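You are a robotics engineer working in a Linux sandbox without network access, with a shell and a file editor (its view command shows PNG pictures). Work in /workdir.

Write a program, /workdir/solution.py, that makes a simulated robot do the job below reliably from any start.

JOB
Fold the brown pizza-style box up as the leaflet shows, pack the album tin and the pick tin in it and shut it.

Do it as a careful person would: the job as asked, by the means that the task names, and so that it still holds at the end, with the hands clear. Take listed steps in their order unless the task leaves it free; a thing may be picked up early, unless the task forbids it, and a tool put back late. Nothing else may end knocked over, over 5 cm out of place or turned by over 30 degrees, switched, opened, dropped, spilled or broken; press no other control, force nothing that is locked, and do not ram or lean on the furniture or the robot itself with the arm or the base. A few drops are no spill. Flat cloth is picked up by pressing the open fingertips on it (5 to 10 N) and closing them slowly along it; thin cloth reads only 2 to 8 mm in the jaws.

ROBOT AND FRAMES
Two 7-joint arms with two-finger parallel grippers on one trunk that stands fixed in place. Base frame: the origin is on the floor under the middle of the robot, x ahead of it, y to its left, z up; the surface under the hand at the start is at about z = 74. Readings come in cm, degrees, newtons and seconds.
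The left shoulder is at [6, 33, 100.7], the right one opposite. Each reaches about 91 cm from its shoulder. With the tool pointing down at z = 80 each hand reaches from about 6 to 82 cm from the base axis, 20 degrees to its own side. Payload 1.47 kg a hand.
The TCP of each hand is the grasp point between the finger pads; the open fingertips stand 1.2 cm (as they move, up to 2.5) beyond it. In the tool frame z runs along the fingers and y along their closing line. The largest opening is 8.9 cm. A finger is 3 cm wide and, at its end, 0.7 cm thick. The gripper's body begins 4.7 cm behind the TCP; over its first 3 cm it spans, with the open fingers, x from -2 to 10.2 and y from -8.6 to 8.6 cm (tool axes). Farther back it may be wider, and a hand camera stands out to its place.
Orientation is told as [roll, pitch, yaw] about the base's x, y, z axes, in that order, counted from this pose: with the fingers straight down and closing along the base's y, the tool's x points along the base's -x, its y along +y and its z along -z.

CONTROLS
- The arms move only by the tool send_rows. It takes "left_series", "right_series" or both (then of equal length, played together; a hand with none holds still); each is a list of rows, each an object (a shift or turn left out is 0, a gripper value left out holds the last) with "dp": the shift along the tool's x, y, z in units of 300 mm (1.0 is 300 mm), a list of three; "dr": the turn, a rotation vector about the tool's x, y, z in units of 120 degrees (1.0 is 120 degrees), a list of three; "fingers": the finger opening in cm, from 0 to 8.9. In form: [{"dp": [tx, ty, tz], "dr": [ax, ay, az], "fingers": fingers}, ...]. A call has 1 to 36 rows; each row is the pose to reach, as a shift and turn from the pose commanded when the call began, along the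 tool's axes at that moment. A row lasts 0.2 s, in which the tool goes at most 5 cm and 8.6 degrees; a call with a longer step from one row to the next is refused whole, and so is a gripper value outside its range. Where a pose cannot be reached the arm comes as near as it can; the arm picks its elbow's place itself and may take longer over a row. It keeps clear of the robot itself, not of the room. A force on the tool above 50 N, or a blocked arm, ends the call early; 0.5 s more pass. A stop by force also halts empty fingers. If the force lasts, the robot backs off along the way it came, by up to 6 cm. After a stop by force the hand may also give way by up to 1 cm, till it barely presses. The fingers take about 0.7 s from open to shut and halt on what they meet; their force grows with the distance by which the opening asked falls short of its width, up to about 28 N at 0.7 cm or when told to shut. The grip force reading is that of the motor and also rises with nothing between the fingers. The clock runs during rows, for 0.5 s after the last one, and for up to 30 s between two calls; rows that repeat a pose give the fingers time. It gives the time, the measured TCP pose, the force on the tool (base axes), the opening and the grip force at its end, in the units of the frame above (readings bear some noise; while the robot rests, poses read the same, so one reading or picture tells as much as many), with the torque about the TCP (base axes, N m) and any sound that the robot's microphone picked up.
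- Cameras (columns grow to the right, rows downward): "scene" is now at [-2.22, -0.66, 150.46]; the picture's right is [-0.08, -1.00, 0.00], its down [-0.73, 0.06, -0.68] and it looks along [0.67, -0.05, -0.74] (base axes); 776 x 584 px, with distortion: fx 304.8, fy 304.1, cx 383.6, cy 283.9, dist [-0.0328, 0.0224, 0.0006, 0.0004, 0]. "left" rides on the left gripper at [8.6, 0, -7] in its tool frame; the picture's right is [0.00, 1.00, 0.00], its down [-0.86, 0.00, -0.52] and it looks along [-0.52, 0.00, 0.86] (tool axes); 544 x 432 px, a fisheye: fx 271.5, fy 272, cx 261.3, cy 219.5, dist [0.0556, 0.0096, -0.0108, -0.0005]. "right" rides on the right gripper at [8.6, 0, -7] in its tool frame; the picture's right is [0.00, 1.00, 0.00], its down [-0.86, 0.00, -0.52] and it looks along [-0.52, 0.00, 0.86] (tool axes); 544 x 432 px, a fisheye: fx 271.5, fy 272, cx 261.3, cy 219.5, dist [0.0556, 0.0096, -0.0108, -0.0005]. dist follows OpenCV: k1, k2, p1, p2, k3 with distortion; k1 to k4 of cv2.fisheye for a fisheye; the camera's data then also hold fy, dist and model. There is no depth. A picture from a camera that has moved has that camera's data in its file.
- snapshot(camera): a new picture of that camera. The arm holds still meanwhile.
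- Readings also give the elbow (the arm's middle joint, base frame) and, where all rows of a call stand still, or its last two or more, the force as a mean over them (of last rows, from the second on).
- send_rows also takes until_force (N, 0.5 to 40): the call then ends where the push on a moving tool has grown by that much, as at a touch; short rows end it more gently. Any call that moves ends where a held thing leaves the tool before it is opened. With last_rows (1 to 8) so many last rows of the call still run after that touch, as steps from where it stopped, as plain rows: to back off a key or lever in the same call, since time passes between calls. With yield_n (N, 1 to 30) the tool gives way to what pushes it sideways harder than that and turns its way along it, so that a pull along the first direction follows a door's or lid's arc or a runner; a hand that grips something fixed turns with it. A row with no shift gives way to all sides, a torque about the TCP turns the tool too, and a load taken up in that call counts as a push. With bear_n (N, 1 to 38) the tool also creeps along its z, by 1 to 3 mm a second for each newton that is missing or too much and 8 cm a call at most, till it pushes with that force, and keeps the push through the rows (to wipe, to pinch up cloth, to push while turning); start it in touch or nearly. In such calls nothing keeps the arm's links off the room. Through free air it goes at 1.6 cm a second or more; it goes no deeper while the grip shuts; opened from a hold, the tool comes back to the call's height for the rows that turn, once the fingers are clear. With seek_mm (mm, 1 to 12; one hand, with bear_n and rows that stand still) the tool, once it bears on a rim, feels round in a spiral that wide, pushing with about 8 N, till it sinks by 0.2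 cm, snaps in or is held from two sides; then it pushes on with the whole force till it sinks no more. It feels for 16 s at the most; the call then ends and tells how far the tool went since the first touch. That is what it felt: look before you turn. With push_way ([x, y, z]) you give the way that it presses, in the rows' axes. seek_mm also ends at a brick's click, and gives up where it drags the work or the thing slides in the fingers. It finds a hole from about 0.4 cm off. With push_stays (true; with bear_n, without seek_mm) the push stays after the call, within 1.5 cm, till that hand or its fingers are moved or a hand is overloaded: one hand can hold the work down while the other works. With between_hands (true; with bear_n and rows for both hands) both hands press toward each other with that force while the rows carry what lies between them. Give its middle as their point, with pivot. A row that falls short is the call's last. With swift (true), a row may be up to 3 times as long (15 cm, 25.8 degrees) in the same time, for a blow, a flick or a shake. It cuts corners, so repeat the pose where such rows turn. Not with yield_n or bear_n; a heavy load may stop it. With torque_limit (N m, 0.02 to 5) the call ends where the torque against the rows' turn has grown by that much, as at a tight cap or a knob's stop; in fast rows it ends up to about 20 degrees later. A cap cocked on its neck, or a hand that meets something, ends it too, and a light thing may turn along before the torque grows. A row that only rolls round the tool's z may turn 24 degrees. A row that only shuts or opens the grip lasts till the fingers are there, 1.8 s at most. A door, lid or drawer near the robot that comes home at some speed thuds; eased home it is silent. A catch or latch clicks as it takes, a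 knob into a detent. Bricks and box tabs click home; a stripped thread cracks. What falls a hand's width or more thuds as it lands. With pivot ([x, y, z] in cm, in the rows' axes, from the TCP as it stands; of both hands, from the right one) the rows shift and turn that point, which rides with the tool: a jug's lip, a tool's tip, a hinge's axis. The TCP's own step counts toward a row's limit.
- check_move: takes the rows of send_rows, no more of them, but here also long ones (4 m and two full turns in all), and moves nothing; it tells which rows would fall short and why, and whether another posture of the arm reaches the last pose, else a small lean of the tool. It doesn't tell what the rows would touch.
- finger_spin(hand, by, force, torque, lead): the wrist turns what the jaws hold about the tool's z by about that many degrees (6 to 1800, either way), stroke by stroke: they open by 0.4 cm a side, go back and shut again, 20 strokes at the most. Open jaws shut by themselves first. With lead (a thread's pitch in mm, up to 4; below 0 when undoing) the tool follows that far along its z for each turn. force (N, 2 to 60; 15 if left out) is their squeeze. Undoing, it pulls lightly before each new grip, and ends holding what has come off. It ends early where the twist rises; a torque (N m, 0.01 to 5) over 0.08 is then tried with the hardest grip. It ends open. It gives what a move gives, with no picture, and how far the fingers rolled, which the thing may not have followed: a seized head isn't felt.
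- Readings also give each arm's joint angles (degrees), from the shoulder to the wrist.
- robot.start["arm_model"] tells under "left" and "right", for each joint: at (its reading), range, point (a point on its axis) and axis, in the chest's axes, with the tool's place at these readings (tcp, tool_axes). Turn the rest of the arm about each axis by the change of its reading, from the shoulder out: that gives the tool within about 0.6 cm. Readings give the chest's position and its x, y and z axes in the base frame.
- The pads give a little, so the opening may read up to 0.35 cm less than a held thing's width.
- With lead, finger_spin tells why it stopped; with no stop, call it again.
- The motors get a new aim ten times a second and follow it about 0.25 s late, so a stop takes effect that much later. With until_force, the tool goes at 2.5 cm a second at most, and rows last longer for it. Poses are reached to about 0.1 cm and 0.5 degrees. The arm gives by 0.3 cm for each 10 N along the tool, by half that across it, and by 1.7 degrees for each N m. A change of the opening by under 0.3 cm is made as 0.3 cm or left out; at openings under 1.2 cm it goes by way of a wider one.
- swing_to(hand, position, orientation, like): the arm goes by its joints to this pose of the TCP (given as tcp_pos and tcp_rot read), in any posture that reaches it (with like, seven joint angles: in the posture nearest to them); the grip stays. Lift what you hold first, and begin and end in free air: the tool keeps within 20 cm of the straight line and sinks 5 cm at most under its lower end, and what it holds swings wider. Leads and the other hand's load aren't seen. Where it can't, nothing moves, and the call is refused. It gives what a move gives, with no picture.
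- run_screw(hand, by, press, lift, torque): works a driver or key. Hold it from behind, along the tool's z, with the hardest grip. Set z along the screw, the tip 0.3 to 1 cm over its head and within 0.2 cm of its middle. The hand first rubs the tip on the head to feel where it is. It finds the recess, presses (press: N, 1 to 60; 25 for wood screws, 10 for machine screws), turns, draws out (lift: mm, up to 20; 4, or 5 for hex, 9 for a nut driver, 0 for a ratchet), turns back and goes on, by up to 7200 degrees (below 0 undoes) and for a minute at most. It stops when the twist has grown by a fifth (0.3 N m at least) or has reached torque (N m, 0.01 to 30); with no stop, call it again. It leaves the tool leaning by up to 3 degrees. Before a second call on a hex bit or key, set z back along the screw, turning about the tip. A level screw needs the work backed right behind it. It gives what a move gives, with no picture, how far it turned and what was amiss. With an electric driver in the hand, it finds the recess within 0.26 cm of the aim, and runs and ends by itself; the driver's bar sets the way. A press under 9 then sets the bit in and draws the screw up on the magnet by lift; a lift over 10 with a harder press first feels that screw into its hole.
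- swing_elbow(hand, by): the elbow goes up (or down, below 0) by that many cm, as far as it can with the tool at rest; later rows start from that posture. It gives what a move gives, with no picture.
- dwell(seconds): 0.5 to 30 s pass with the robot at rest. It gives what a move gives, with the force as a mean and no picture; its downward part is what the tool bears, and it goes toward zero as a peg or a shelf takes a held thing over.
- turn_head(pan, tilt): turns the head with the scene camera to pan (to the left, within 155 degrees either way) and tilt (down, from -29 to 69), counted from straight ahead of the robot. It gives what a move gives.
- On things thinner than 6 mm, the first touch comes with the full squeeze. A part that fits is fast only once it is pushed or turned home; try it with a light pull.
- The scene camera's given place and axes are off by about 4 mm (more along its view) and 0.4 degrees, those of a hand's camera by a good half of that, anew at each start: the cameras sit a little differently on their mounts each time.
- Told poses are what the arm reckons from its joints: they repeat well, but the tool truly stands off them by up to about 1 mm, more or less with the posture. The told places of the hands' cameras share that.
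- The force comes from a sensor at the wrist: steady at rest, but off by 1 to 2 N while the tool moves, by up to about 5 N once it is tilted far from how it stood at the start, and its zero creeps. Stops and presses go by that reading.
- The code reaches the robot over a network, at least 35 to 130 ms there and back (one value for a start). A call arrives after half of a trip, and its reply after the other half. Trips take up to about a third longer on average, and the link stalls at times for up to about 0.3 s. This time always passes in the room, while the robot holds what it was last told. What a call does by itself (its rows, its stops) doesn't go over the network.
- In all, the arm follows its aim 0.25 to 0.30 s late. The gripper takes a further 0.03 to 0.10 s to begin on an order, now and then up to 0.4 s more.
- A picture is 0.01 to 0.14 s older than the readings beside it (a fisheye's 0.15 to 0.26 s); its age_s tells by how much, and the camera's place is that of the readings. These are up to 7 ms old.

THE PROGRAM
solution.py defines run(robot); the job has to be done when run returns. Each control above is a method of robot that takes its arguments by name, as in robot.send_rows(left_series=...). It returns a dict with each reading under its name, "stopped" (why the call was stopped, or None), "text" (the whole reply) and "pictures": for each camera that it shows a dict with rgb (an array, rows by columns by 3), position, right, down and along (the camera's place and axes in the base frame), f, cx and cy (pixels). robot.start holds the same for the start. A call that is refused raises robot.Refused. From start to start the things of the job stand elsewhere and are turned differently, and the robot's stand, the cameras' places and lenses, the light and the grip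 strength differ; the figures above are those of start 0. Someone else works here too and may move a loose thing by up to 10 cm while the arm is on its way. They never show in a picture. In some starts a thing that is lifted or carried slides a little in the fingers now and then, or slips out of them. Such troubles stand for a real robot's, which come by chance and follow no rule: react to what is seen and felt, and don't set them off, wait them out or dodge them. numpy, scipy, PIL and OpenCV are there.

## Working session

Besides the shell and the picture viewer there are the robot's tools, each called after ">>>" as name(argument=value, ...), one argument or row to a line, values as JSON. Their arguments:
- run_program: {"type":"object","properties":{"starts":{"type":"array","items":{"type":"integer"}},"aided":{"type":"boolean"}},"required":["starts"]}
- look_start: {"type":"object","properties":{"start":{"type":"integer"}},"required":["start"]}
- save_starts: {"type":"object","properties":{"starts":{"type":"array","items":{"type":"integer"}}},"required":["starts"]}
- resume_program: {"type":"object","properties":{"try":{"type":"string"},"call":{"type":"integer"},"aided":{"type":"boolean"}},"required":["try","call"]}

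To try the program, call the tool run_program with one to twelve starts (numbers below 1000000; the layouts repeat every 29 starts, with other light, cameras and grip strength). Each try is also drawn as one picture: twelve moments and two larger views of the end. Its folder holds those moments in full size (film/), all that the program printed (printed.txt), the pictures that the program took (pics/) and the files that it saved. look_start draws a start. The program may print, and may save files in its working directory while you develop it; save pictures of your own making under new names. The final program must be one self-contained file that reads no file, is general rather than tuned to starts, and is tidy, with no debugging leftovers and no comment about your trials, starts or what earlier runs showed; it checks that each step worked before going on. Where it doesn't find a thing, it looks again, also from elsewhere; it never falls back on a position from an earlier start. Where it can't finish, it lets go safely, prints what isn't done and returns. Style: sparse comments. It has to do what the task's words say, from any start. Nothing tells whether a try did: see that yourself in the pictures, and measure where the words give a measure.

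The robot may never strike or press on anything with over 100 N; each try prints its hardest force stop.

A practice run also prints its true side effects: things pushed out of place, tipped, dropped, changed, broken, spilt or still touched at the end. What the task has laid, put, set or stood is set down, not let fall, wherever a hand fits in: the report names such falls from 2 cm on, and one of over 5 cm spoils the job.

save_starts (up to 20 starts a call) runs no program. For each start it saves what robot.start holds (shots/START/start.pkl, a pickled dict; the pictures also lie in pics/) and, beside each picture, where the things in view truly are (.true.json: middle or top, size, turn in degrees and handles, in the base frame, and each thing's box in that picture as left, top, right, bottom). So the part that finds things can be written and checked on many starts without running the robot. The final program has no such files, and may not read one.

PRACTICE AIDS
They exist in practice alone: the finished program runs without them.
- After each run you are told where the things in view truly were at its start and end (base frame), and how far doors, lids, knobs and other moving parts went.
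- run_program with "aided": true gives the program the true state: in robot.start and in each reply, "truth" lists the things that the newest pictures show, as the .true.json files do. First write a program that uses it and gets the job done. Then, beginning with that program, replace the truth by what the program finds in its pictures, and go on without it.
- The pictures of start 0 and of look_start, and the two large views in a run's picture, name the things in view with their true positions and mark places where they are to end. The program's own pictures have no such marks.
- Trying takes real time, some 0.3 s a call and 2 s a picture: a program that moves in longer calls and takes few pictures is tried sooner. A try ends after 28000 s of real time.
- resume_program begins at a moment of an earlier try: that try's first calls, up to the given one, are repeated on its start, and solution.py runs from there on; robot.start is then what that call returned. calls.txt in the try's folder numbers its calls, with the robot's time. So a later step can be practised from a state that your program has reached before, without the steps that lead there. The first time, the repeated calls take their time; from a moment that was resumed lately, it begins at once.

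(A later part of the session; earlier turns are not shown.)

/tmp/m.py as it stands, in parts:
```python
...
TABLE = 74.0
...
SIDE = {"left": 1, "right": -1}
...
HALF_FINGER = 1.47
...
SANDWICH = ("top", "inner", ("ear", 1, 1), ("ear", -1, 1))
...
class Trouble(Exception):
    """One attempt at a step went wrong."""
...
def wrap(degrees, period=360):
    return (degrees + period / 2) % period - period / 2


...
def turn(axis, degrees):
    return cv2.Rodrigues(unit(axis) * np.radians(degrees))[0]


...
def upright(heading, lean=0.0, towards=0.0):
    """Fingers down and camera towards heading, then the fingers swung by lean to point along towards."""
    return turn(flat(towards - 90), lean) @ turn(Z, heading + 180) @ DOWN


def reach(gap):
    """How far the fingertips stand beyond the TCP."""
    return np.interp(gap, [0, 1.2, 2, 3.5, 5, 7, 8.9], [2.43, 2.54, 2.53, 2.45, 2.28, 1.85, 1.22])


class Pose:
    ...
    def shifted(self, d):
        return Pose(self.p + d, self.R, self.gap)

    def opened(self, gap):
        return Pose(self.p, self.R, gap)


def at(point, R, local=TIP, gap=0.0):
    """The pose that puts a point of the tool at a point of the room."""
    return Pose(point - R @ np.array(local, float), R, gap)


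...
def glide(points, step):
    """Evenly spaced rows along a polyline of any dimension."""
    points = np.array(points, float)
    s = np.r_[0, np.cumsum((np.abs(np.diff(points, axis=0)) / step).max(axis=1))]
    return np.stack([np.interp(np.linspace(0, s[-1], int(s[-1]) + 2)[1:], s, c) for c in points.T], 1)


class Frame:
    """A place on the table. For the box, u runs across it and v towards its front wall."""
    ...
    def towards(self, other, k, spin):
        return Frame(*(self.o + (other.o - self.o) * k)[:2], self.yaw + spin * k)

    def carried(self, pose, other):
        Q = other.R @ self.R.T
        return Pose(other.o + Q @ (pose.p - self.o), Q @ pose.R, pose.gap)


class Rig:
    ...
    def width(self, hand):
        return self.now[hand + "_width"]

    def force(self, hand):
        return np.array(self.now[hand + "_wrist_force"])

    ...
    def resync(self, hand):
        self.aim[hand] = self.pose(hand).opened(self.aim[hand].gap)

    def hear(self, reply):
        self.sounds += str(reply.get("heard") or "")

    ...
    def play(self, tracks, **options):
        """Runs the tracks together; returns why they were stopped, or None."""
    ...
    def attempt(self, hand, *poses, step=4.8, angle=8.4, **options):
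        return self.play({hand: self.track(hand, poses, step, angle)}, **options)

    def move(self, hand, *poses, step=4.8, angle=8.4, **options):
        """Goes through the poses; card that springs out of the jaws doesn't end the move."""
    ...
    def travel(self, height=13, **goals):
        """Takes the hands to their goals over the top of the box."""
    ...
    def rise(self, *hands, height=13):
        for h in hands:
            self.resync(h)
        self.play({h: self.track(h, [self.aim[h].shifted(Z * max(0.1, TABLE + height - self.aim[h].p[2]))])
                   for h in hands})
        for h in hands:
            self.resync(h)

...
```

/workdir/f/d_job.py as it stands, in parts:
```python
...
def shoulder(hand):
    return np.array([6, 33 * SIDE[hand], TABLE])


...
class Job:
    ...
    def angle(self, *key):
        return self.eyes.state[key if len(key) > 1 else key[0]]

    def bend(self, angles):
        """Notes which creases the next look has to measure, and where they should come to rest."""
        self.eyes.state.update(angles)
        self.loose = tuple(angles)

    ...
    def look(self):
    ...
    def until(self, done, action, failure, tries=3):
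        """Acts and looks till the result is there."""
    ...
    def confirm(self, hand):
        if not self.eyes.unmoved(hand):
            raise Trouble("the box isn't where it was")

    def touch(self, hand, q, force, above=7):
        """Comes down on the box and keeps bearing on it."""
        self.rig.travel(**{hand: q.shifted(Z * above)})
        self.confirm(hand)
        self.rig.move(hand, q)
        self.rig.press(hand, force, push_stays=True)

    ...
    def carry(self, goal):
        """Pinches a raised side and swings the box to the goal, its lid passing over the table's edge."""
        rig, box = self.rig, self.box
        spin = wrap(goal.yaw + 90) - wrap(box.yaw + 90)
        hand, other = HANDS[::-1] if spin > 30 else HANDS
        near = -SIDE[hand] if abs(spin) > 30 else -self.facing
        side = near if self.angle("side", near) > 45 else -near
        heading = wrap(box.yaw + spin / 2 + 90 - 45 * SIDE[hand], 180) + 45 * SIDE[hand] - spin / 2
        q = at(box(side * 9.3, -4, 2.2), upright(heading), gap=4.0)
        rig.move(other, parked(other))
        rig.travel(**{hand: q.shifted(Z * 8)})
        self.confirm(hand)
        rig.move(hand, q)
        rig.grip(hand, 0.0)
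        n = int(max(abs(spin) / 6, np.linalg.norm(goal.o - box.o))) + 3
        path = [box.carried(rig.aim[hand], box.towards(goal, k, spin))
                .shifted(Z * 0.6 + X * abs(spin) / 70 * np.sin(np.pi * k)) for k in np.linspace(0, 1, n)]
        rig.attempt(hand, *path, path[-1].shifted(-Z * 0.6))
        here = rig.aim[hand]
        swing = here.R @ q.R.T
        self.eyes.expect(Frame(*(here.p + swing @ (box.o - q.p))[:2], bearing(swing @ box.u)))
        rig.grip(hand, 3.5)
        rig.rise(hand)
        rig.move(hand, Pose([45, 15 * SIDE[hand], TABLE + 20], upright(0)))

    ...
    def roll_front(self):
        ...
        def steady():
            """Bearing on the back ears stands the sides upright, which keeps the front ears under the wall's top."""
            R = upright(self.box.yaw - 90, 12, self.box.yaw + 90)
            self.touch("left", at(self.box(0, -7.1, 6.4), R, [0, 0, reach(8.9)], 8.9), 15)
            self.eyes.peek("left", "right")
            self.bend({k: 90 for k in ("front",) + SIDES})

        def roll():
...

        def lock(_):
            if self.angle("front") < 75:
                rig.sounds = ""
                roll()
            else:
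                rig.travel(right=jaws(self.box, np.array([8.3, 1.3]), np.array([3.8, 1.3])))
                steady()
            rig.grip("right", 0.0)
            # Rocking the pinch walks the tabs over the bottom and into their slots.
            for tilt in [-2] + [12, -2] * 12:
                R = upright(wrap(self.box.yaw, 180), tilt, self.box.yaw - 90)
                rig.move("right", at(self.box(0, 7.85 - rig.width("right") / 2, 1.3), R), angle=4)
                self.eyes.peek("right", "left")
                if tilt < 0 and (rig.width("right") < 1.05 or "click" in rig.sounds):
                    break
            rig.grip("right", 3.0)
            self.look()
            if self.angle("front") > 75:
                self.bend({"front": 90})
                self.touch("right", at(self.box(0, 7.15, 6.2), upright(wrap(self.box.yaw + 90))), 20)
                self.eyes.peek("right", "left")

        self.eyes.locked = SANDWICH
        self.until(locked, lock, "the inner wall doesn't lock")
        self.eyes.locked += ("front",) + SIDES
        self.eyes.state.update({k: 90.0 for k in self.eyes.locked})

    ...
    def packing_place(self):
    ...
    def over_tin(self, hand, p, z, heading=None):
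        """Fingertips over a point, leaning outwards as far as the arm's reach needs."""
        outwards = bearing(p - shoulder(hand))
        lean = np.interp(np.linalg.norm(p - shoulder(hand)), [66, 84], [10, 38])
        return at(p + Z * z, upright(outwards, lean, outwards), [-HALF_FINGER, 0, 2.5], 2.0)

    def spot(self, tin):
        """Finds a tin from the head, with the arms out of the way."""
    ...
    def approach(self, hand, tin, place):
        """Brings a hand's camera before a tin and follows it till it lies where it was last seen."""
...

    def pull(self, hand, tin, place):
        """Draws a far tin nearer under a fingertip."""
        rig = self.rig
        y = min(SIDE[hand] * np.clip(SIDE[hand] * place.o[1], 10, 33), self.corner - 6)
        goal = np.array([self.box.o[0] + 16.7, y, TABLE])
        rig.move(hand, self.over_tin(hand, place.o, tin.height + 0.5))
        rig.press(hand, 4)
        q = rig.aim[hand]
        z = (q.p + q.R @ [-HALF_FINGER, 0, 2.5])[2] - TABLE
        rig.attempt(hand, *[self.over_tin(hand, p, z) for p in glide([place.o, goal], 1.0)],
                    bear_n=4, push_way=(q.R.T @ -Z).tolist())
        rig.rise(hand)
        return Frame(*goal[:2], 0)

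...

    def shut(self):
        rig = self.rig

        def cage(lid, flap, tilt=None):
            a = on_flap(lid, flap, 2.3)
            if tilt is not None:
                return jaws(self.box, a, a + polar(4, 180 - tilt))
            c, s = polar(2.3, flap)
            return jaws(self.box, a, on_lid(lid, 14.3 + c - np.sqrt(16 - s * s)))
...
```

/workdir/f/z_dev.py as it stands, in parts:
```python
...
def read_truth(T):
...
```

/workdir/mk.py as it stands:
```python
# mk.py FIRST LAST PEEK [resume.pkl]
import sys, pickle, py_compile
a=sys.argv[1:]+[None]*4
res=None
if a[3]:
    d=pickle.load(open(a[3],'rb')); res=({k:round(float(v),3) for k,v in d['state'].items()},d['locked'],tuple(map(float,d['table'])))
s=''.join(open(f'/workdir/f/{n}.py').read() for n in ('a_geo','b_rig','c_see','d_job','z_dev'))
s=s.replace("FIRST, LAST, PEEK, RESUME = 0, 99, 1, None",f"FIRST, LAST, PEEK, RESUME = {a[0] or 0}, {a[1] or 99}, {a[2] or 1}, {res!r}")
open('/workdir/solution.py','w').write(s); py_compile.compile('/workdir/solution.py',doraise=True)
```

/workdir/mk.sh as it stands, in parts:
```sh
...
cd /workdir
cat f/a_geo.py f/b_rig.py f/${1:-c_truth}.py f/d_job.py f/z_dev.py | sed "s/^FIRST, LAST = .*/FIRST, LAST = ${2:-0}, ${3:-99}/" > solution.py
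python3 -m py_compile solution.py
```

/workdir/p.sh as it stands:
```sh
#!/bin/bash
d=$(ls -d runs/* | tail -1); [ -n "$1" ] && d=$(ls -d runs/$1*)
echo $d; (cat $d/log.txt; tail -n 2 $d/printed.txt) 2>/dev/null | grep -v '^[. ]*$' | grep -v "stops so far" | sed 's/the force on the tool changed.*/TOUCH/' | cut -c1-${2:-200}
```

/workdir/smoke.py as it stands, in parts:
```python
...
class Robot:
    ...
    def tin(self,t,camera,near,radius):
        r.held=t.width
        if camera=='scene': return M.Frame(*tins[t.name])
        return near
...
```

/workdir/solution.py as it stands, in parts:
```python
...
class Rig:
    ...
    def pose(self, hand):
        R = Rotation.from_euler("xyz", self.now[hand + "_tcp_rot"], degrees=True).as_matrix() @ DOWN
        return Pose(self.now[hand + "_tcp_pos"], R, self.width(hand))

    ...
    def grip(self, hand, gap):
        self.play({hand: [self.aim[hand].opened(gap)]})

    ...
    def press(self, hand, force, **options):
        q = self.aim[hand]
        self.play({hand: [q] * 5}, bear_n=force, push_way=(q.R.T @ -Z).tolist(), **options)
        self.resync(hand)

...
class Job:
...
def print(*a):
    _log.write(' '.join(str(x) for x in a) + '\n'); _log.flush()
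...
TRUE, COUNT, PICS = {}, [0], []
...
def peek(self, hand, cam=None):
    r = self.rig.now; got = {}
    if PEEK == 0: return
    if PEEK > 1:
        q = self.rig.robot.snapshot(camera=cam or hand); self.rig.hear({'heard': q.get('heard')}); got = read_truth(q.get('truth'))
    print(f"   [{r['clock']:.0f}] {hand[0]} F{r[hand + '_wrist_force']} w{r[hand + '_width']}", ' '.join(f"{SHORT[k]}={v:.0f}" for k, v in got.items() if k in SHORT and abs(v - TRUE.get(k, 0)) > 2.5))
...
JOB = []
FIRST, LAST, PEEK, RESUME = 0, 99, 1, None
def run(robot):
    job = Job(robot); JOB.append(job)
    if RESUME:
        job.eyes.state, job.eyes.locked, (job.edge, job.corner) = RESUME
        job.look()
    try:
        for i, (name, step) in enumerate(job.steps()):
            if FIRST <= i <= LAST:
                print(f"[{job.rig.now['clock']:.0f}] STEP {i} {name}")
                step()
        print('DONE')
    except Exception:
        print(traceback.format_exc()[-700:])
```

```bash
cd /workdir && python3 q.py 050 | grep -v "^\[[0-9]*\]S[01247]|\|^$" | cut -c1-420; sed -n '/STEP 5/,$p' runs/050_start88/log.txt | grep -v "^ *File\|~~" | cut -c1-150 | tail -n +22
```

```text
== 050_start107
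[136]S3|L13|L15 s+=76(75) e++=85(86) s-=75(75) e-+=80(81)|L17 e+-=94(94) e--=93(93)|
[318]S5|slip[345]|slip[348]|L23 front=89(90) top=90(70) inner=90(109) s+=92(92) e++=90(90) s-=92(92) e-+=90(90)|L25 front=89(90)|slip[404]|L27 front=89(90) s+=92(92) s-=92(92)|L29 front=89(90) top=90(72)|slip[442]|L31 front=90(90) top=90(80) inner=90(99) s+=90(92) s-=92(91)|[457] HEARD click, click|L33 front=90(90) top=90(89) inner=90(90)|Fmax22|
[462]S6|L35 w+=95(94)|L37|L39 w-=95(94)|L41 flap=51(51)|
[631]S8|L45|t46s(82,-3)|t47l(82,-3)|t48l(67,7)|t49l(68,7)|[684] conf50 True q0.74|touch[687]|t51l(47,-1)|L52|
[696]S9|t53s(82,8)|t54l(81,8)|t55l(67,8)|t56l(67,8)|[732] conf57 True q0.67|touch[735]|t58l(54,-1)|L59|
[746]S10|L61 back=88(88) lid=91(93) flap=90(87) e--=92(90)|DONE
== 050_start66
[139]S3|L13|L15 s+=76(75) e++=84(85) s-=76(76) e-+=79(81)|L17 e+-=96(95) e--=93(-1)|
[328]S5|slip[354]|slip[356]|L23 front=90(90) top=90(70) inner=90(109) s+=92(92) e++=90(90) s-=93(92) e-+=90(90)|L25 front=89(90)|slip[410]|L27 front=89(90) s+=92(92) s-=92(92)|L29 front=89(90) top=90(72)|[447] HEARD click, click|slip[447]|L31 front=89(90) top=90(80) inner=90(99) s+=91(90) s-=92(91)|L33 front=89(90) top=90(89) inner=90(90)|Fmax21|
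[468]S6|L35 w+=95(94)|L37|L39 w-=96(94)|L41 flap=51(51)|
[637]S8|L45|t46s(83,13)|t47l(81,12)|t48l(67,12)|t49l(67,12)|touch[692]|t51l(47,-0)|L52|
[700]S9|t53s(82,-15)|t54r(81,-15)|t55r(69,-15)|t56r(69,-15)|[736] conf57 True q0.66|touch[739]|t58r(55,-1)|L59|
[748]S10|L61 back=88(88) lid=91(93) flap=90(87) e+-=94(90)|DONE
== 050_start70
[138]S3|L13 s+=75(75) e++=83(85) s-=75(75) e-+=79(81)|L15 e+-=96(95) e--=93(92)|
[297]S5|slip[325]|slip[328]|slip[331]|L21 front=89(90) top=90(71) inner=90(108) s+=92(92) e++=90(90) s-=92(92) e-+=90(90)|L23 front=89(90)|[384] HEARD click, click|slip[384]|L25 front=89(90) top=90(80) inner=90(99) s+=92(90) s-=91(91)|L27 front=83(90) top=90(89) inner=90(90)|Fmax21|
[405]S6|L29 front=90(90) w+=94(93)|L31|L33 w-=95(95)|L35 flap=48(50)|
[573]S8|L39|t40s(82,2)|t41l(82,3)|t42l(69,9)|t43l(69,9)|touch[629]|t45l(47,-1)|L46|
[638]S9|t47s(83,-19)|t48r(83,-19)|t49r(68,-19)|t50r(68,-19)|touch[679]|t52r(55,-1)|L53|
[688]S10|slip[730]|L55 back=88(88) lid=88(91) flap=90(88) e--=91(90)|DONE
== 050_start72
[143]S3|L14|L16 s+=75(75) e++=84(86) s-=75(75) e-+=79(81)|L18 e+-=97(97) e--=92(92)|
[324]S5|slip[348]|slip[352]|[367] HEARD click, click|L24 front=89(90) top=90(81) inner=90(98) s+=92(91) e++=90(90) s-=90(91) e-+=90(90)|L26 front=89(90) top=90(90) inner=90(90)|Fmax22|
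[387]S6|L28 w+=93(93)|L30|L32 w-=95(94)|L34 flap=48(48)|
[552]S8|L38 flap=54(48)|t39s(83,14)|t40l(80,13)|t41l(68,13)|t42l(68,13)|slip[601]|the album tin was lost on the way; looking again|L43|t44s(68,2)|t45l(67,2)|t46l(67,2)|touch[635]|t48l(47,-1)|L49|
[643]S9|t50s(84,-8)|t51r(83,-8)|t52r(68,-10)|t53r(68,-10)|touch[682]|t55r(55,-1)|L56|
[690]S10|slip[733]|L58 back=88(88) lid=88(91) flap=90(88)|DONE
== 050_start88
[156]S3|L14 q0.15 46.0 -15.8 177.0 [ -3.55   5.3  -35.74] FAILED|[189] disc15 True [0. 0.1 1.26]|L16 s+=77(78) s-=79(79)|L18|L20 s+=75(74) e++=84(86) s-=76(76) e-+=80(82)|L22 e+-=95(94) e--=93(93)|
[380]S5|slip[410]|slip[411]|slip[415]|L28 front=89(90) top=90(70) inner=90(109) s+=91(92) e++=90(90) s-=93(92) e-+=90(90)|L30 front=89(90)|slip[476]|L32 front=89(90) s+=92(92) s-=93(92)|L34 front=89(90)|slip[512]|L36 front=89(90) s+=91(92) s-=93(92)|L38 front=89(90) top=90(72)|Traceback (most recent call last):|File "solution.py", line 1217, in run|step()|~~~~^^|File "solution.py", line 933, in roll_front|self.until(
== 050_start96
[134]S3|L13 s+=75(75) e++=83(85) s-=75(75) e-+=80(82)|L15 e+-=95(95) e--=93(92)|
[291]S5|slip[319]|slip[322]|L21 front=89(90) top=90(70) inner=90(109) s+=93(92) e++=90(90) s-=91(92) e-+=90(90)|L23 front=89(90)|slip[368]|L25 front=82(90) s+=93(92) s-=91(92)|L27 front=89(90)|slip[403]|L29 front=81(90) top=90(79) inner=90(100) s+=92(92) s-=90(91)|[417] HEARD click, click|L31 front=88(90) top=90(89) inner=90(91)|Fmax21|
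[423]S6|L33 w+=93(92)|L35|L37 w-=94(94)|L39 flap=51(51)|
[588]S8|L43|t44s(82,7)|t45l(82,7)|t46l(68,10)|t47l(68,10)|[641] conf48 True q0.69|touch[644]|t49l(47,-1)|L50|
[652]S9|t51s(82,-6)|t52r(82,-6)|t53r(68,-10)|t54r(68,-10)|touch[690]|t56r(55,-1)|L57|
[699]S10|slip[739]|L59 back=88(88) lid=88(91) flap=90(89) e+-=94(90)|DONE
   [427] r F[-2.6, -1.4, 10.8] w1.94 
   [429] r F[-1.0, -0.9, 8.4] w1.94 
   [430] r F[1.1, 0.6, 5.8] w1.71 
   [432] r F[0.9, 0.0, 4.3] w1.71 
   [434] r F[2.6, 3.9, 2.2] w1.56 
   [436] r F[1.2, -2.3, 4.2] w0.95 
[443] look28 q0.93 46.5 -16.3 176.7 [-0.02  0.1   0.1 ] front=89(90) top=90(70) inner=90(109) s+=91(92) e++=90(90) s-=93(92) e-+=90(90) 
   [454] r F[-6.2, -0.2, 19.8] w0.0 
[460] look30 q0.92 46.5 -16.3 176.6 [-0.05  0.11 -0.01] front=89(90) 
   [471] l F[-0.2, 0.3, 8.0] w9.12 
   [473] r F[1.2, 5.4, -0.4] w0.91 
   [476] STOP stopped in row 3 (left hand): the held thing left the tool; the commanded pose is now the measured one
[480] look32 q0.92 46.5 -15.8 176.5 [-0.02  0.03 -0.06] front=89(90) s+=92(92) s-=93(92) 
   [491] r F[-6.1, 0.0, 19.4] w0.0 
[497] look34 q0.93 46.5 -15.7 176.5 [ 0.02  0.05 -0.05] front=89(90) 
   [508] l F[1.2, -0.3, 9.9] w9.01 
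   [510] r F[2.2, 6.0, -0.2] w0.91 
   [512] STOP stopped in row 3 (left hand): the held thing left the tool; the commanded pose is now the measured one
[517] look36 q0.92 46.4 -15.3 176.9 [-0.04  0.12  0.31] front=89(90) s+=91(92) s-=93(92) 
   [528] r F[-6.4, -1.7, 20.3] w0.0 
[534] look38 q0.92 46.4 -15.3 176.8 [-0.02  0.13  0.19] front=89(90) top=90(72) 
Traceback (most recent call last):
<run_path>.Lost: the inner wall doesn't lock
```

```bash
cd /workdir && awk '$2>=432 && $2<=441' runs/050_start88/calls.txt; cat > mkx.py <<'E'
# mkx.py state.pkl body.py : experiment with job j, rig
import sys,pickle,subprocess,glob,textwrap
subprocess.run(['python3','mk.py','0','99','2',glob.glob(sys.argv[1])[0]],check=True)
s=open('solution.py').read(); s=s[:s.rindex('def run(robot)')]
s+='''def run(robot):
    j = Job(robot); JOB.append(j); rig = j.rig
    j.eyes.state, j.eyes.locked, (j.edge, j.corner) = RESUME
    box = j.box
    try:
'''+textwrap.indent(open(sys.argv[2]).read(),'        ')+'''
    except Exception:
        print(traceback.format_exc()[-700:])
'''
compile(s,'s','exec'); open('solution.py','w').write(s)
E
cat > x.py <<'E'
rig.aim['right'].gap=0.0
pk=lambda: (TRUE.clear(), j.eyes.peek('right','left'), print(rig.pose('right').p))
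pk()
for f in (12,20,28,36):
    rig.press('right',f); pk()
rig.grip('right',3.0); pk()
E
python3 mkx.py 'runs/050_start88/028_look.pkl' x.py
```

```text
234 433.5 s send_rows
235 435.5 s send_rows
236 437.2 s send_rows
237 438.6 s send_rows
```

>>> resume_program(
  try="050_start88",
  call=235,
  aided=true,
)

```text
start 88: the program ran to its end; ended at 445 s after 11 calls; force stops 0; side effects: mailer right back ear is still touched; mailer left back ear is still touched; picture: runs/051_start88/film.png
truly, at the start (base frame, cm): brown pizza-style box middle [64.0, -14.0, 74.1], turned 10.0 degrees; album tin middle [81.9, -5.7, 74.9], turned -106.0 degrees; brown pizza-style box inside top [64.0, -13.8, 74.3], turned 10.0 degrees; pick tin middle [81.4, -29.2, 74.8], turned 108.0 degrees; brown pizza-style box left lid wing middle [49.8, 4.3, 74.1], turned to 0.0 degrees (shut 90.0, open 0.0); brown pizza-style box lid flap middle [58.8, 15.0, 74.1], turned to -0.0 degrees (shut 90.0, open 0.0); brown pizza-style box left front ear middle [54.2, -26.2, 74.1], turned to -0.0 degrees (shut 90.0, open 0.0); brown pizza-style box lid middle [60.4, 5.8, 74.1], turned to 0.0 degrees (shut 90.0, open 0.0); brown pizza-style box left back ear middle [50.6, -6.0, 74.1], turned to 0.0 degrees (shut 90.0, open 0.0); brown pizza-style box left side middle [52.4, -16.1, 74.1], turned to -0.0 degrees (shut 90.0, open 0.0); brown pizza-style box back wall middle [62.2, -3.8, 74.1], turned to 0.0 degrees (shut 90.0, open 0.0); brown pizza-style box wall top middle [66.3, -27.1, 74.1], turned to 0.0 degrees (shut 90.0, open 0.0); brown pizza-style box inner wall middle [66.8, -30.0, 74.1], turned to 0.0 degrees (shut 90.0, open 0.0); brown pizza-style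 box right lid wing middle [70.9, 8.0, 74.1], turned to 0.0 degrees (shut 90.0, open 0.0); brown pizza-style box front wall middle [65.8, -24.2, 74.1], turned to -0.0 degrees (shut 90.0, open 0.0); mallet head middle [64.3, 32.5, 75.1], turned 90.0 degrees
truly, at the end (base frame, cm): brown pizza-style box middle [46.5, -16.4, 74.1], turned -4.0 degrees; album tin middle [81.9, -5.7, 74.9], turned -106.0 degrees; brown pizza-style box inside top [46.5, -16.2, 74.3], turned -4.0 degrees; pick tin middle [81.4, -29.2, 74.8], turned 108.0 degrees; brown pizza-style box inner wall middle [46.1, -23.3, 77.0], turned to 102.7 degrees (shut 90.0, open 0.0); brown pizza-style box front wall middle [46.0, -24.0, 76.8], turned to 90.3 degrees (shut 90.0, open 0.0); brown pizza-style box wall top middle [46.1, -23.6, 79.5], turned to 76.3 degrees (shut 90.0, open 0.0); brown pizza-style box back wall middle [47.2, -6.1, 74.1], turned to 0.1 degrees (shut 90.0, open 0.0); brown pizza-style box right front ear middle [52.2, -24.1, 76.7], turned to 89.8 degrees (shut 90.0, open 0.0); brown pizza-style box right back ear middle [53.1, -9.8, 76.7], turned to 96.8 degrees (shut 90.0, open 0.0); brown pizza-style box left back ear middle [40.8, -9.2, 76.7], turned to 99.8 degrees (shut 90.0, open 0.0); brown pizza-style box right side middle [55.6, -16.9, 76.8], turned to 91.5 degrees (shut 90.0, open 0.0); brown pizza-style box left side middle [37.5, -15.8, 76.8], turned to 91.5 degrees (shut 90.0, open 0.0); brown pizza-style box lid middle [47.8, 3.7, 74.2], turned to 0.0 degrees (shut 90.0, open 0.0); brown pizza-style box right lid wing middle [58.5, 3.4, 74.2], turned to 0.3 degrees (shut 90.0, open 0.0); brown pizza-style box left lid wing middle [37.1, 4.7, 74.2], turned to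 0.6 degrees (shut 90.0, open 0.0)
truly, parts that move: brown pizza-style box left lid wing turns from 90 (shut) to 0 (open) degrees: 0 at the start, 0 to 0.7 on the way, 0.6 at the end; brown pizza-style box lid flap turns from 90 (shut) to 0 (open) degrees: -0 at the start, -0.9 to 0.3 on the way, -0.4 at the end; brown pizza-style box left front ear turns from 90 (shut) to 0 (open) degrees: -0 at the start, -1.8 to 147.8 on the way, 89.8 at the end; brown pizza-style box lid turns from 90 (shut) to 0 (open) degrees: 0 at the start, -0.1 to 0.2 on the way, 0 at the end; brown pizza-style box left back ear turns from 90 (shut) to 0 (open) degrees: 0 at the start, -1.8 to 161.6 on the way, 99.8 at the end; brown pizza-style box left side turns from 90 (shut) to 0 (open) degrees: -0 at the start, -0 to 135.3 on the way, 91.5 at the end; brown pizza-style box back wall turns from 90 (shut) to 0 (open) degrees: 0 at the start, -0.2 to 3.2 on the way, 0.1 at the end; brown pizza-style box wall top turns from 90 (shut) to 0 (open) degrees: 0 at the start, 0 to 112 on the way, 76.3 at the end
```

```bash
cd /workdir && ./p.sh
```

```text
runs/051_start88
   [436] r F[1.2, -2.3, 4.2] w0.95 inner=111 front=90 top=70 e-+=90 e--=97 e++=90 e+-=99 s-=92 s+=92
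[ 46.19 -23.67  77.88]
   [437] r F[-2.9, -3.0, 10.6] w0.95 inner=110 front=90 top=70 e-+=90 e--=97 e++=90 e+-=99 s-=92 s+=92
[ 46.2  -23.65  77.88]
   [439] r F[-5.6, -4.6, 20.5] w0.95 inner=110 front=90 top=70 e-+=90 e--=97 e++=90 e+-=99 s-=92 s+=92
[ 46.21 -23.64  77.87]
   [441] r F[-8.1, -3.5, 26.8] w0.95 inner=107 front=90 top=73 e-+=90 e--=97 e++=90 e+-=99 s-=92 s+=92
[ 46.24 -23.64  77.8 ]
   [443] r F[-6.5, -4.0, 29.6] w0.95 inner=105 front=90 top=75 e-+=90 e--=97 e++=90 e+-=99 s-=92 s+=92
[ 46.44 -23.64  77.12]
   [445] r F[0.7, 0.7, 0.0] w3.04 inner=103 front=90 top=76 e-+=90 e--=97 e++=90 e+-=100 s-=92 s+=92
[ 46.46 -23.67  77.11]
```

```bash
cd /workdir && cat > x.py <<'E'
rig.aim['right'].gap=0.0
pk=lambda: (TRUE.clear(), j.eyes.peek('right','left'), print(rig.pose('right').p))
rig.grip('right',3.0); pk()
rig.move('right', rig.aim['right'].shifted(Z*0.8+box.v*0.8)); pk()
q=rig.aim['right']
rig.play({'right':[q]*5},bear_n=4,push_way=(q.R.T@box.v).tolist()); rig.resync('right'); pk()
q=rig.aim['right']
rig.play({'right':[q.shifted(-Z*0.2*k) for k in range(1,8)]},bear_n=4,push_way=(q.R.T@box.v).tolist()); rig.resync('right'); pk()
rig.move('right', rig.aim['right'].shifted(-box.v*0.8)); pk()
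E
python3 mkx.py 'runs/050_start88/028_look.pkl' x.py
```

```text
(no output)
```

>>> resume_program(
  try="050_start88",
  call=235,
  aided=true,
)

```text
start 88: the program ran to its end; ended at 444 s after 10 calls; force stops 0; side effects: mailer right back ear is still touched; mailer left back ear is still touched; picture: runs/052_start88/film.png
truly, at the start (base frame, cm): brown pizza-style box middle [64.0, -14.0, 74.1], turned 10.0 degrees; album tin middle [81.9, -5.7, 74.9], turned -106.0 degrees; brown pizza-style box inside top [64.0, -13.8, 74.3], turned 10.0 degrees; pick tin middle [81.4, -29.2, 74.8], turned 108.0 degrees; brown pizza-style box left lid wing middle [49.8, 4.3, 74.1], turned to 0.0 degrees (shut 90.0, open 0.0); brown pizza-style box lid flap middle [58.8, 15.0, 74.1], turned to -0.0 degrees (shut 90.0, open 0.0); brown pizza-style box left front ear middle [54.2, -26.2, 74.1], turned to -0.0 degrees (shut 90.0, open 0.0); brown pizza-style box lid middle [60.4, 5.8, 74.1], turned to 0.0 degrees (shut 90.0, open 0.0); brown pizza-style box left back ear middle [50.6, -6.0, 74.1], turned to 0.0 degrees (shut 90.0, open 0.0); brown pizza-style box left side middle [52.4, -16.1, 74.1], turned to -0.0 degrees (shut 90.0, open 0.0); brown pizza-style box back wall middle [62.2, -3.8, 74.1], turned to 0.0 degrees (shut 90.0, open 0.0); brown pizza-style box wall top middle [66.3, -27.1, 74.1], turned to 0.0 degrees (shut 90.0, open 0.0); brown pizza-style box inner wall middle [66.8, -30.0, 74.1], turned to 0.0 degrees (shut 90.0, open 0.0); brown pizza-style box right lid wing middle [70.9, 8.0, 74.1], turned to 0.0 degrees (shut 90.0, open 0.0); brown pizza-style box front wall middle [65.8, -24.2, 74.1], turned to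 -0.0 degrees (shut 90.0, open 0.0); mallet head middle [64.3, 32.5, 75.1], turned 90.0 degrees
truly, at the end (base frame, cm): brown pizza-style box middle [46.5, -16.5, 74.1], turned -3.0 degrees; album tin middle [81.9, -5.7, 74.9], turned -106.0 degrees; brown pizza-style box inside top [46.5, -16.3, 74.3], turned -3.0 degrees; pick tin middle [81.4, -29.2, 74.8], turned 108.0 degrees; brown pizza-style box front wall middle [46.1, -24.1, 76.8], turned to 89.8 degrees (shut 90.0, open 0.0); brown pizza-style box inner wall middle [46.1, -23.4, 77.1], turned to 108.9 degrees (shut 90.0, open 0.0); brown pizza-style box wall top middle [46.1, -23.8, 79.6], turned to 69.6 degrees (shut 90.0, open 0.0); brown pizza-style box back wall middle [47.1, -6.2, 74.1], turned to 0.1 degrees (shut 90.0, open 0.0); brown pizza-style box right front ear middle [52.2, -24.2, 76.7], turned to 89.6 degrees (shut 90.0, open 0.0); brown pizza-style box right back ear middle [53.1, -9.8, 76.7], turned to 96.1 degrees (shut 90.0, open 0.0); brown pizza-style box left back ear middle [40.8, -9.2, 76.7], turned to 98.6 degrees (shut 90.0, open 0.0); brown pizza-style box right side middle [55.6, -17.0, 76.8], turned to 91.7 degrees (shut 90.0, open 0.0); brown pizza-style box left side middle [37.5, -15.9, 76.8], turned to 91.6 degrees (shut 90.0, open 0.0); brown pizza-style box lid middle [47.7, 3.6, 74.2], turned to -0.0 degrees (shut 90.0, open 0.0); brown pizza-style box right lid wing middle [58.5, 3.3, 74.2], turned to 0.3 degrees (shut 90.0, open 0.0); brown pizza-style box left lid wing middle [37.0, 4.6, 74.2], turned to 0.6 degrees (shut 90.0, open 0.0)
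truly, parts that move: brown pizza-style box left lid wing turns from 90 (shut) to 0 (open) degrees: 0 at the start, 0 to 0.6 on the way, 0.6 at the end; brown pizza-style box lid flap turns from 90 (shut) to 0 (open) degrees: -0 at the start, -0 to -0 on the way, -0 at the end; brown pizza-style box left front ear turns from 90 (shut) to 0 (open) degrees: -0 at the start, -0 to -0 on the way, -0 at the end; brown pizza-style box lid turns from 90 (shut) to 0 (open) degrees: 0 at the start, 0 to 0 on the way, -0 at the end; brown pizza-style box left back ear turns from 90 (shut) to 0 (open) degrees: 0 at the start, 0 to 99.3 on the way, 98.6 at the end; brown pizza-style box left side turns from 90 (shut) to 0 (open) degrees: -0 at the start, -0 to 91.6 on the way, 91.6 at the end; brown pizza-style box back wall turns from 90 (shut) to 0 (open) degrees: 0 at the start, 0 to 0.1 on the way, 0.1 at the end; brown pizza-style box wall top turns from 90 (shut) to 0 (open) degrees: 0 at the start, 0 to 69.6 on the way, 69.6 at the end
```

```bash
cd /workdir && ./p.sh
```

```text
runs/052_start88
   [437] r F[0.9, 0.7, -0.1] w3.04 inner=109 front=90 top=70 e-+=90 e--=97 e+-=99 s-=92 s+=92
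[ 46.2  -23.67  77.88]
   [438] r F[0.8, 0.9, 0.1] w3.04 top=70 front=90 inner=109 e--=97 e-+=90 e+-=99 s-=92 s+=92
[ 46.08 -24.37  78.51]
   [440] r F[1.4, 4.3, -0.8] w3.08 top=70 front=90 inner=109 e--=97 e-+=90 e+-=99 s-=92 s+=92
[ 46.08 -24.66  78.53]
   [442] r F[1.6, 3.8, 1.7] w3.08 front=90 inner=109 top=70 e-+=90 e--=96 e+-=99 s-=92 s+=92
[ 46.05 -24.68  77.22]
   [443] r F[0.6, 0.7, 0.4] w3.04 front=90 inner=109 top=70 e-+=90 e--=96 e+-=99 s-=92 s+=92
[ 46.11 -24.07  77.12]
```

```bash
cd /workdir && cat > x.py <<'E'
rig.aim['right'].gap=0.0
def pk(tag):
    q=robot.snapshot(camera='left'); g=read_truth(q.get('truth')); rig.hear({'heard':q.get('heard')})
    print(tag, 'F',rig.force('right'),'w',rig.width('right'),'z%.2f'%(rig.pose('right').p[2]-76.5),' '.join(f"{k}={g[k]:.1f}" for k in ('front','top','inner') if k in g))
P=lambda z,t,gap=0.0: at(box(0,7.35,z),upright(wrap(box.yaw,180),t,box.yaw-90),gap=gap)
def reset():
    rig.move('right',P(3.8,0,2.5)); rig.grip('right',0.0); rig.move('right',P(4.5,0),step=0.3); rig.grip('right',2.5); pk(' reset')
def start(z,t):
    rig.move('right',P(z,t,2.5)); rig.grip('right',0.0); pk(' pinch')
def end(tag):
    pk(tag); rig.grip('right',2.5); pk(' released')
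rig.grip('right',2.5)
start(3.2,-2); rig.move('right',P(1.2,-2),step=0.3); end('A'); reset()
start(2.2,-2); rig.move('right',P(0.2,4),step=0.3); end('B'); reset()
start(2.2,-2); rig.move('right',P(0.2,-7),step=0.3); end('C'); reset()
start(2.2,-2); rig.move('right',P(1.2,-2),step=0.3); rig.move('right',P(0.5,-2,2.5),step=0.3); end('D'); reset()
start(2.2,-2); rig.move('right',P(1.3,-2),P(1.0,3),P(0.8,-3),P(0.6,3),P(0.4,-3),step=0.3,angle=3); end('E')
E
python3 mkx.py 'runs/050_start88/028_look.pkl' x.py
```

```text
(no output)
```

>>> resume_program(
  try="050_start88",
  call=235,
  aided=true,
)

```text
start 88: the program ran to its end; ended at 489 s after 57 calls; force stops 0; side effects: mailer right back ear is still touched; mailer left back ear is still touched; picture: runs/053_start88/film.png
truly, at the start (base frame, cm): brown pizza-style box middle [64.0, -14.0, 74.1], turned 10.0 degrees; album tin middle [81.9, -5.7, 74.9], turned -106.0 degrees; brown pizza-style box inside top [64.0, -13.8, 74.3], turned 10.0 degrees; pick tin middle [81.4, -29.2, 74.8], turned 108.0 degrees; brown pizza-style box left lid wing middle [49.8, 4.3, 74.1], turned to 0.0 degrees (shut 90.0, open 0.0); brown pizza-style box lid flap middle [58.8, 15.0, 74.1], turned to -0.0 degrees (shut 90.0, open 0.0); brown pizza-style box left front ear middle [54.2, -26.2, 74.1], turned to -0.0 degrees (shut 90.0, open 0.0); brown pizza-style box lid middle [60.4, 5.8, 74.1], turned to 0.0 degrees (shut 90.0, open 0.0); brown pizza-style box left back ear middle [50.6, -6.0, 74.1], turned to 0.0 degrees (shut 90.0, open 0.0); brown pizza-style box left side middle [52.4, -16.1, 74.1], turned to -0.0 degrees (shut 90.0, open 0.0); brown pizza-style box back wall middle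 [62.2, -3.8, 74.1], turned to 0.0 degrees (shut 90.0, open 0.0); brown pizza-style box wall top middle [66.3, -27.1, 74.1], turned to 0.0 degrees (shut 90.0, open 0.0); brown pizza-style box inner wall middle [66.8, -30.0, 74.1], turned to 0.0 degrees (shut 90.0, open 0.0); brown pizza-style box right lid wing middle [70.9, 8.0, 74.1], turned to 0.0 degrees (shut 90.0, open 0.0); brown pizza-style box front wall middle [65.8, -24.2, 74.1], turned to -0.0 degrees (shut 90.0, open 0.0); mallet head middle [64.3, 32.5, 75.1], turned 90.0 degrees
truly, at the end (base frame, cm): brown pizza-style box middle [46.8, -16.2, 74.1], turned -3.0 degrees; album tin middle [81.9, -5.7, 74.9], turned -106.0 degrees; brown pizza-style box inside top [46.8, -16.0, 74.3], turned -3.0 degrees; pick tin middle [81.4, -29.2, 74.8], turned 108.0 degrees; brown pizza-style box wall top middle [46.4, -23.4, 79.5], turned to 84.6 degrees (shut 90.0, open 0.0); brown pizza-style box inner wall middle [46.5, -23.1, 76.9], turned to 94.6 degrees (shut 90.0, open 0.0); brown pizza-style box front wall middle [46.4, -23.8, 76.8], turned to 90.2 degrees (shut 90.0, open 0.0); brown pizza-style box back wall middle [47.3, -5.8, 74.1], turned to 0.0 degrees (shut 90.0, open 0.0); brown pizza-style box right front ear middle [52.6, -23.8, 76.7], turned to 89.7 degrees (shut 90.0, open 0.0); brown pizza-style box right back ear middle [53.4, -9.9, 76.7], turned to 104.4 degrees (shut 90.0, open 0.0); brown pizza-style box left back ear middle [40.8, -9.6, 76.7], turned to 111.4 degrees (shut 90.0, open 0.0); brown pizza-style box left side middle [37.7, -15.7, 76.8], turned to 91.4 degrees (shut 90.0, open 0.0); brown pizza-style box right side middle [55.9, -16.6, 76.8], turned to 91.5 degrees (shut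 90.0, open 0.0); brown pizza-style box lid middle [47.8, 3.9, 74.2], turned to 0.1 degrees (shut 90.0, open 0.0); brown pizza-style box left lid wing middle [37.1, 4.8, 74.2], turned to 0.6 degrees (shut 90.0, open 0.0); brown pizza-style box right lid wing middle [58.6, 3.7, 74.2], turned to 0.3 degrees (shut 90.0, open 0.0)
truly, parts that move: brown pizza-style box left lid wing turns from 90 (shut) to 0 (open) degrees: 0 at the start, 0 to 0.6 on the way, 0.6 at the end; brown pizza-style box lid flap turns from 90 (shut) to 0 (open) degrees: -0 at the start, -0 to -0 on the way, -0 at the end; brown pizza-style box left front ear turns from 90 (shut) to 0 (open) degrees: -0 at the start, -0 to -0 on the way, -0 at the end; brown pizza-style box lid turns from 90 (shut) to 0 (open) degrees: 0 at the start, 0 to 0.1 on the way, 0.1 at the end; brown pizza-style box left back ear turns from 90 (shut) to 0 (open) degrees: 0 at the start, 0 to 111.4 on the way, 111.4 at the end; brown pizza-style box left side turns from 90 (shut) to 0 (open) degrees: -0 at the start, -0 to 91.6 on the way, 91.4 at the end; brown pizza-style box back wall turns from 90 (shut) to 0 (open) degrees: 0 at the start, 0 to 2.3 on the way, 0 at the end; brown pizza-style box wall top turns from 90 (shut) to 0 (open) degrees: 0 at the start, 0 to 84.6 on the way, 84.6 at the end
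```

```bash
cd /workdir && ./p.sh
```

```text
runs/053_start88
 pinch F [ 1.5 -0.6  1.8] w 0.95 z3.05 front=90.1 top=68.5 inner=111.5
   [441] HEARD click, click
A F [-9.1 -5.6 32.6] w 0.99 z2.46 front=90.5 top=79.7 inner=100.7
 released F [0.3 0.6 0.2] w 2.43 z2.47 front=90.4 top=79.8 inner=99.3
 reset F [ 0.8  0.8 -0.2] w 2.43 z4.19 front=89.6 top=80.3 inner=98.8
 pinch F [ 1.3 -0.5  2.1] w 0.95 z2.08 front=90.5 top=80.5 inner=99.9
B F [-9.2  1.2 32.1] w 1.03 z1.48 front=89.6 top=81.2 inner=99.2
 released F [1.  1.  0.2] w 2.51 z1.47 front=89.6 top=81.6 inner=97.6
 reset F [ 1.   0.8 -0.1] w 2.43 z4.17 front=89.6 top=81.8 inner=97.4
 pinch F [1.  0.3 1.7] w 0.95 z2.10 front=90.4 top=82.1 inner=98.4
C F [-8.7 -7.9 30.9] w 1.37 z1.38 front=90.5 top=82.3 inner=98.2
 released F [1.2 1.  0. ] w 2.43 z1.46 front=90.4 top=82.3 inner=96.8
 reset F [ 0.8  0.7 -0.1] w 2.47 z4.32 front=89.5 top=82.8 inner=96.4
 pinch F [0.9 0.1 1.1] w 0.95 z2.09 front=90.4 top=82.9 inner=97.5
D F [0.7 1.2 0.8] w 2.47 z0.37 front=90.3 top=83.1 inner=96.1
 released F [1.2 0.9 0.6] w 2.47 z0.37 front=90.2 top=83.1 inner=96.1
 reset F [0.9 0.8 0.1] w 2.47 z4.32 front=89.5 top=83.0 inner=96.1
 pinch F [ 0.5 -0.5  2.2] w 0.95 z2.12 front=90.4 top=83.1 inner=97.4
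E F [-9.8 -6.7 31.2] w 0.99 z1.65 front=90.5 top=84.5 inner=96.0
 released F [ 1.   0.9 -0.3] w 2.51 z1.67 front=90.2 top=84.6 inner=94.6
```

```bash
cd /workdir && python3 - <<'E'
def sub(f,a,b):
    s=open(f).read(); assert s.count(a)==1,(s.count(a),a); open(f,'w').write(s.replace(a,b))
def block(f,a,b,new):
    s=open(f).read(); i=s.index(a); j=s.index(b,i); open(f,'w').write(s[:i]+new+s[j:])
J='f/d_job.py'
block(J,'        def lock(_):','        self.eyes.locked = SANDWICH','''        def pinch(z, tilt=-2, width=1.0):
            return at(self.box(0, 7.85 - width / 2, z), upright(wrap(self.box.yaw, 180), tilt, self.box.yaw - 90))

        def lock(_):
            if self.angle("front") < 75:
                rig.sounds = ""
                roll()
            else:
                rig.travel(right=pinch(1.3, 0, 3.6).opened(4.5))
                steady()
            rig.grip("right", 0.0)
            # Rocking the pinch walks the tabs over the bottom; a pinch that slides down draws them into their slots.
            for tilt in [-2] + [12, -2] * 12:
                rig.move("right", pinch(1.3, tilt, rig.width("right")), angle=4)
                self.eyes.peek("right", "left")
                if tilt < 0 and (rig.width("right") < 1.05 or "click" in rig.sounds):
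                    break
            for z in (3.2, 3.7, 2.7):
                if rig.width("right") < 1.1 and "click" not in rig.sounds:
                    rig.grip("right", 2.5)
                    rig.move("right", pinch(z).opened(2.5))
                    rig.grip("right", 0.0)
                    rig.attempt("right", pinch(z - 2), step=0.3, until_force=36)
                    self.eyes.peek("right", "left")
            rig.grip("right", 3.0)
            self.look()
            if self.angle("front") > 75:
                self.bend({"front": 90})
                self.touch("right", at(self.box(0, 7.15, 6.2), upright(wrap(self.box.yaw + 90))), 20)
                self.eyes.peek("right", "left")

''')
sub(J,'''"the inner wall doesn't lock")''','''"the inner wall doesn't lock", 5)''')
sub(J,'''        path = [box.carried(rig.aim[hand], box.towards(goal, k, spin))
                .shifted(Z * 0.6 + X * abs(spin) / 70 * np.sin(np.pi * k)) for k in np.linspace(0, 1, n)]
        rig.attempt(hand, *path, path[-1].shifted(-Z * 0.6))
''','''        raised = Pose(q.p + Z * 0.7, turn(box.u, -1.5) @ q.R)
        path = [box.carried(raised, box.towards(goal, k, spin)).shifted(X * abs(spin) / 70 * np.sin(np.pi * k))
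                for k in np.linspace(0, 1, n)]
        rig.attempt(hand, *path, box.carried(rig.aim[hand], goal))
''')
block(J,'    def pull(self','    def shut(self','''    def pull(self, hand, tin, place, goal):
        """Draws a tin along under a fingertip."""
        rig = self.rig
        rig.move(hand, self.over_tin(hand, place.o, 6.5))
        rig.attempt(hand, self.over_tin(hand, place.o, tin.height), step=0.5, until_force=4)
        rig.press(hand, 4)
        q = rig.aim[hand]
        z = (q.p + q.R @ [-HALF_FINGER, 0, 2.5])[2] - TABLE
        rig.attempt(hand, *[self.over_tin(hand, p, z) for p in glide([place.o, goal], 1.0)],
                    bear_n=4, push_way=(q.R.T @ -Z).tolist())
        rig.rise(hand)
        return self.approach(hand, tin, Frame(*goal[:2], 0))

    def pack(self, tin):
        rig, packed = self.rig, []

        def fetch(_):
            self.packing_place()
            box, place = self.box, self.spot(tin)
            hand = "left" if place.o[1] > -4 else "right"
            place, berth = self.approach(hand, tin, place), box(*tin.berth)
            inside = np.all(np.abs((place.o - box.o) @ box.R) < [9.2, 7.7, 1])
            if inside:
                place = self.pull(hand, tin, place, berth)
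            for _ in range(3):
                if np.linalg.norm(place.o - shoulder(hand)) > 69:
                    y = min(SIDE[hand] * np.clip(SIDE[hand] * place.o[1], 10, 33), self.corner - 6)
                    place = self.pull(hand, tin, place, np.array([box.o[0] + 16.7, y, TABLE]))
            heading, pads = wrap(place.yaw, 180), [0, 0, reach(tin.width)]
            q = at(place(0, 0, 0.3 + 0.3 * inside), upright(heading), pads, tin.width + 2.4)
            rig.travel(**{hand: q.shifted(Z * 7)})
            seen = self.eyes.tin(tin, hand, place, 6)
            if seen is None or np.linalg.norm(seen.o - place.o) > 0.8:
                raise Trouble(f"the {tin.name} isn't where it was")
            rig.move(hand, q.shifted(Z * 2.5))
            rig.move(hand, q, step=0.5, until_force=6)
            rig.grip(hand, 0.0)
            if abs(rig.width(hand) - tin.width) > 0.5:
                raise Trouble(f"the {tin.name} isn't in the fingers")
            q = at(berth + Z * 1.5, upright(box.yaw + np.copysign(90, heading)), pads)
            detour = [] if inside else [Pose(box(16, 0, 9), q.R)]
            if rig.attempt(hand, rig.aim[hand].shifted(Z * 6.4), *detour, q.shifted(Z * 5.2), step=3):
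                raise Trouble(f"the {tin.name} was lost on the way")
            self.confirm(hand)
            rig.attempt(hand, q, step=2)
            rig.attempt(hand, q.shifted(-Z * 1.4), step=0.3, until_force=3)
            rig.grip(hand, tin.width + 1)
            rig.rise(hand, height=16)
            seen = self.eyes.tin(tin, hand, Frame(*berth[:2], 0), 6)
            if seen and np.linalg.norm(seen.o - berth) < 1.5:
                packed.append(tin)

        self.until(lambda: packed, fetch, f"the {tin.name} doesn't get into the box", 6)

''')
E
python3 smoke.py; python3 mk.py 0 99 1
```

```text
ok 275 calls 496 s
ok 291 calls 521 s
```

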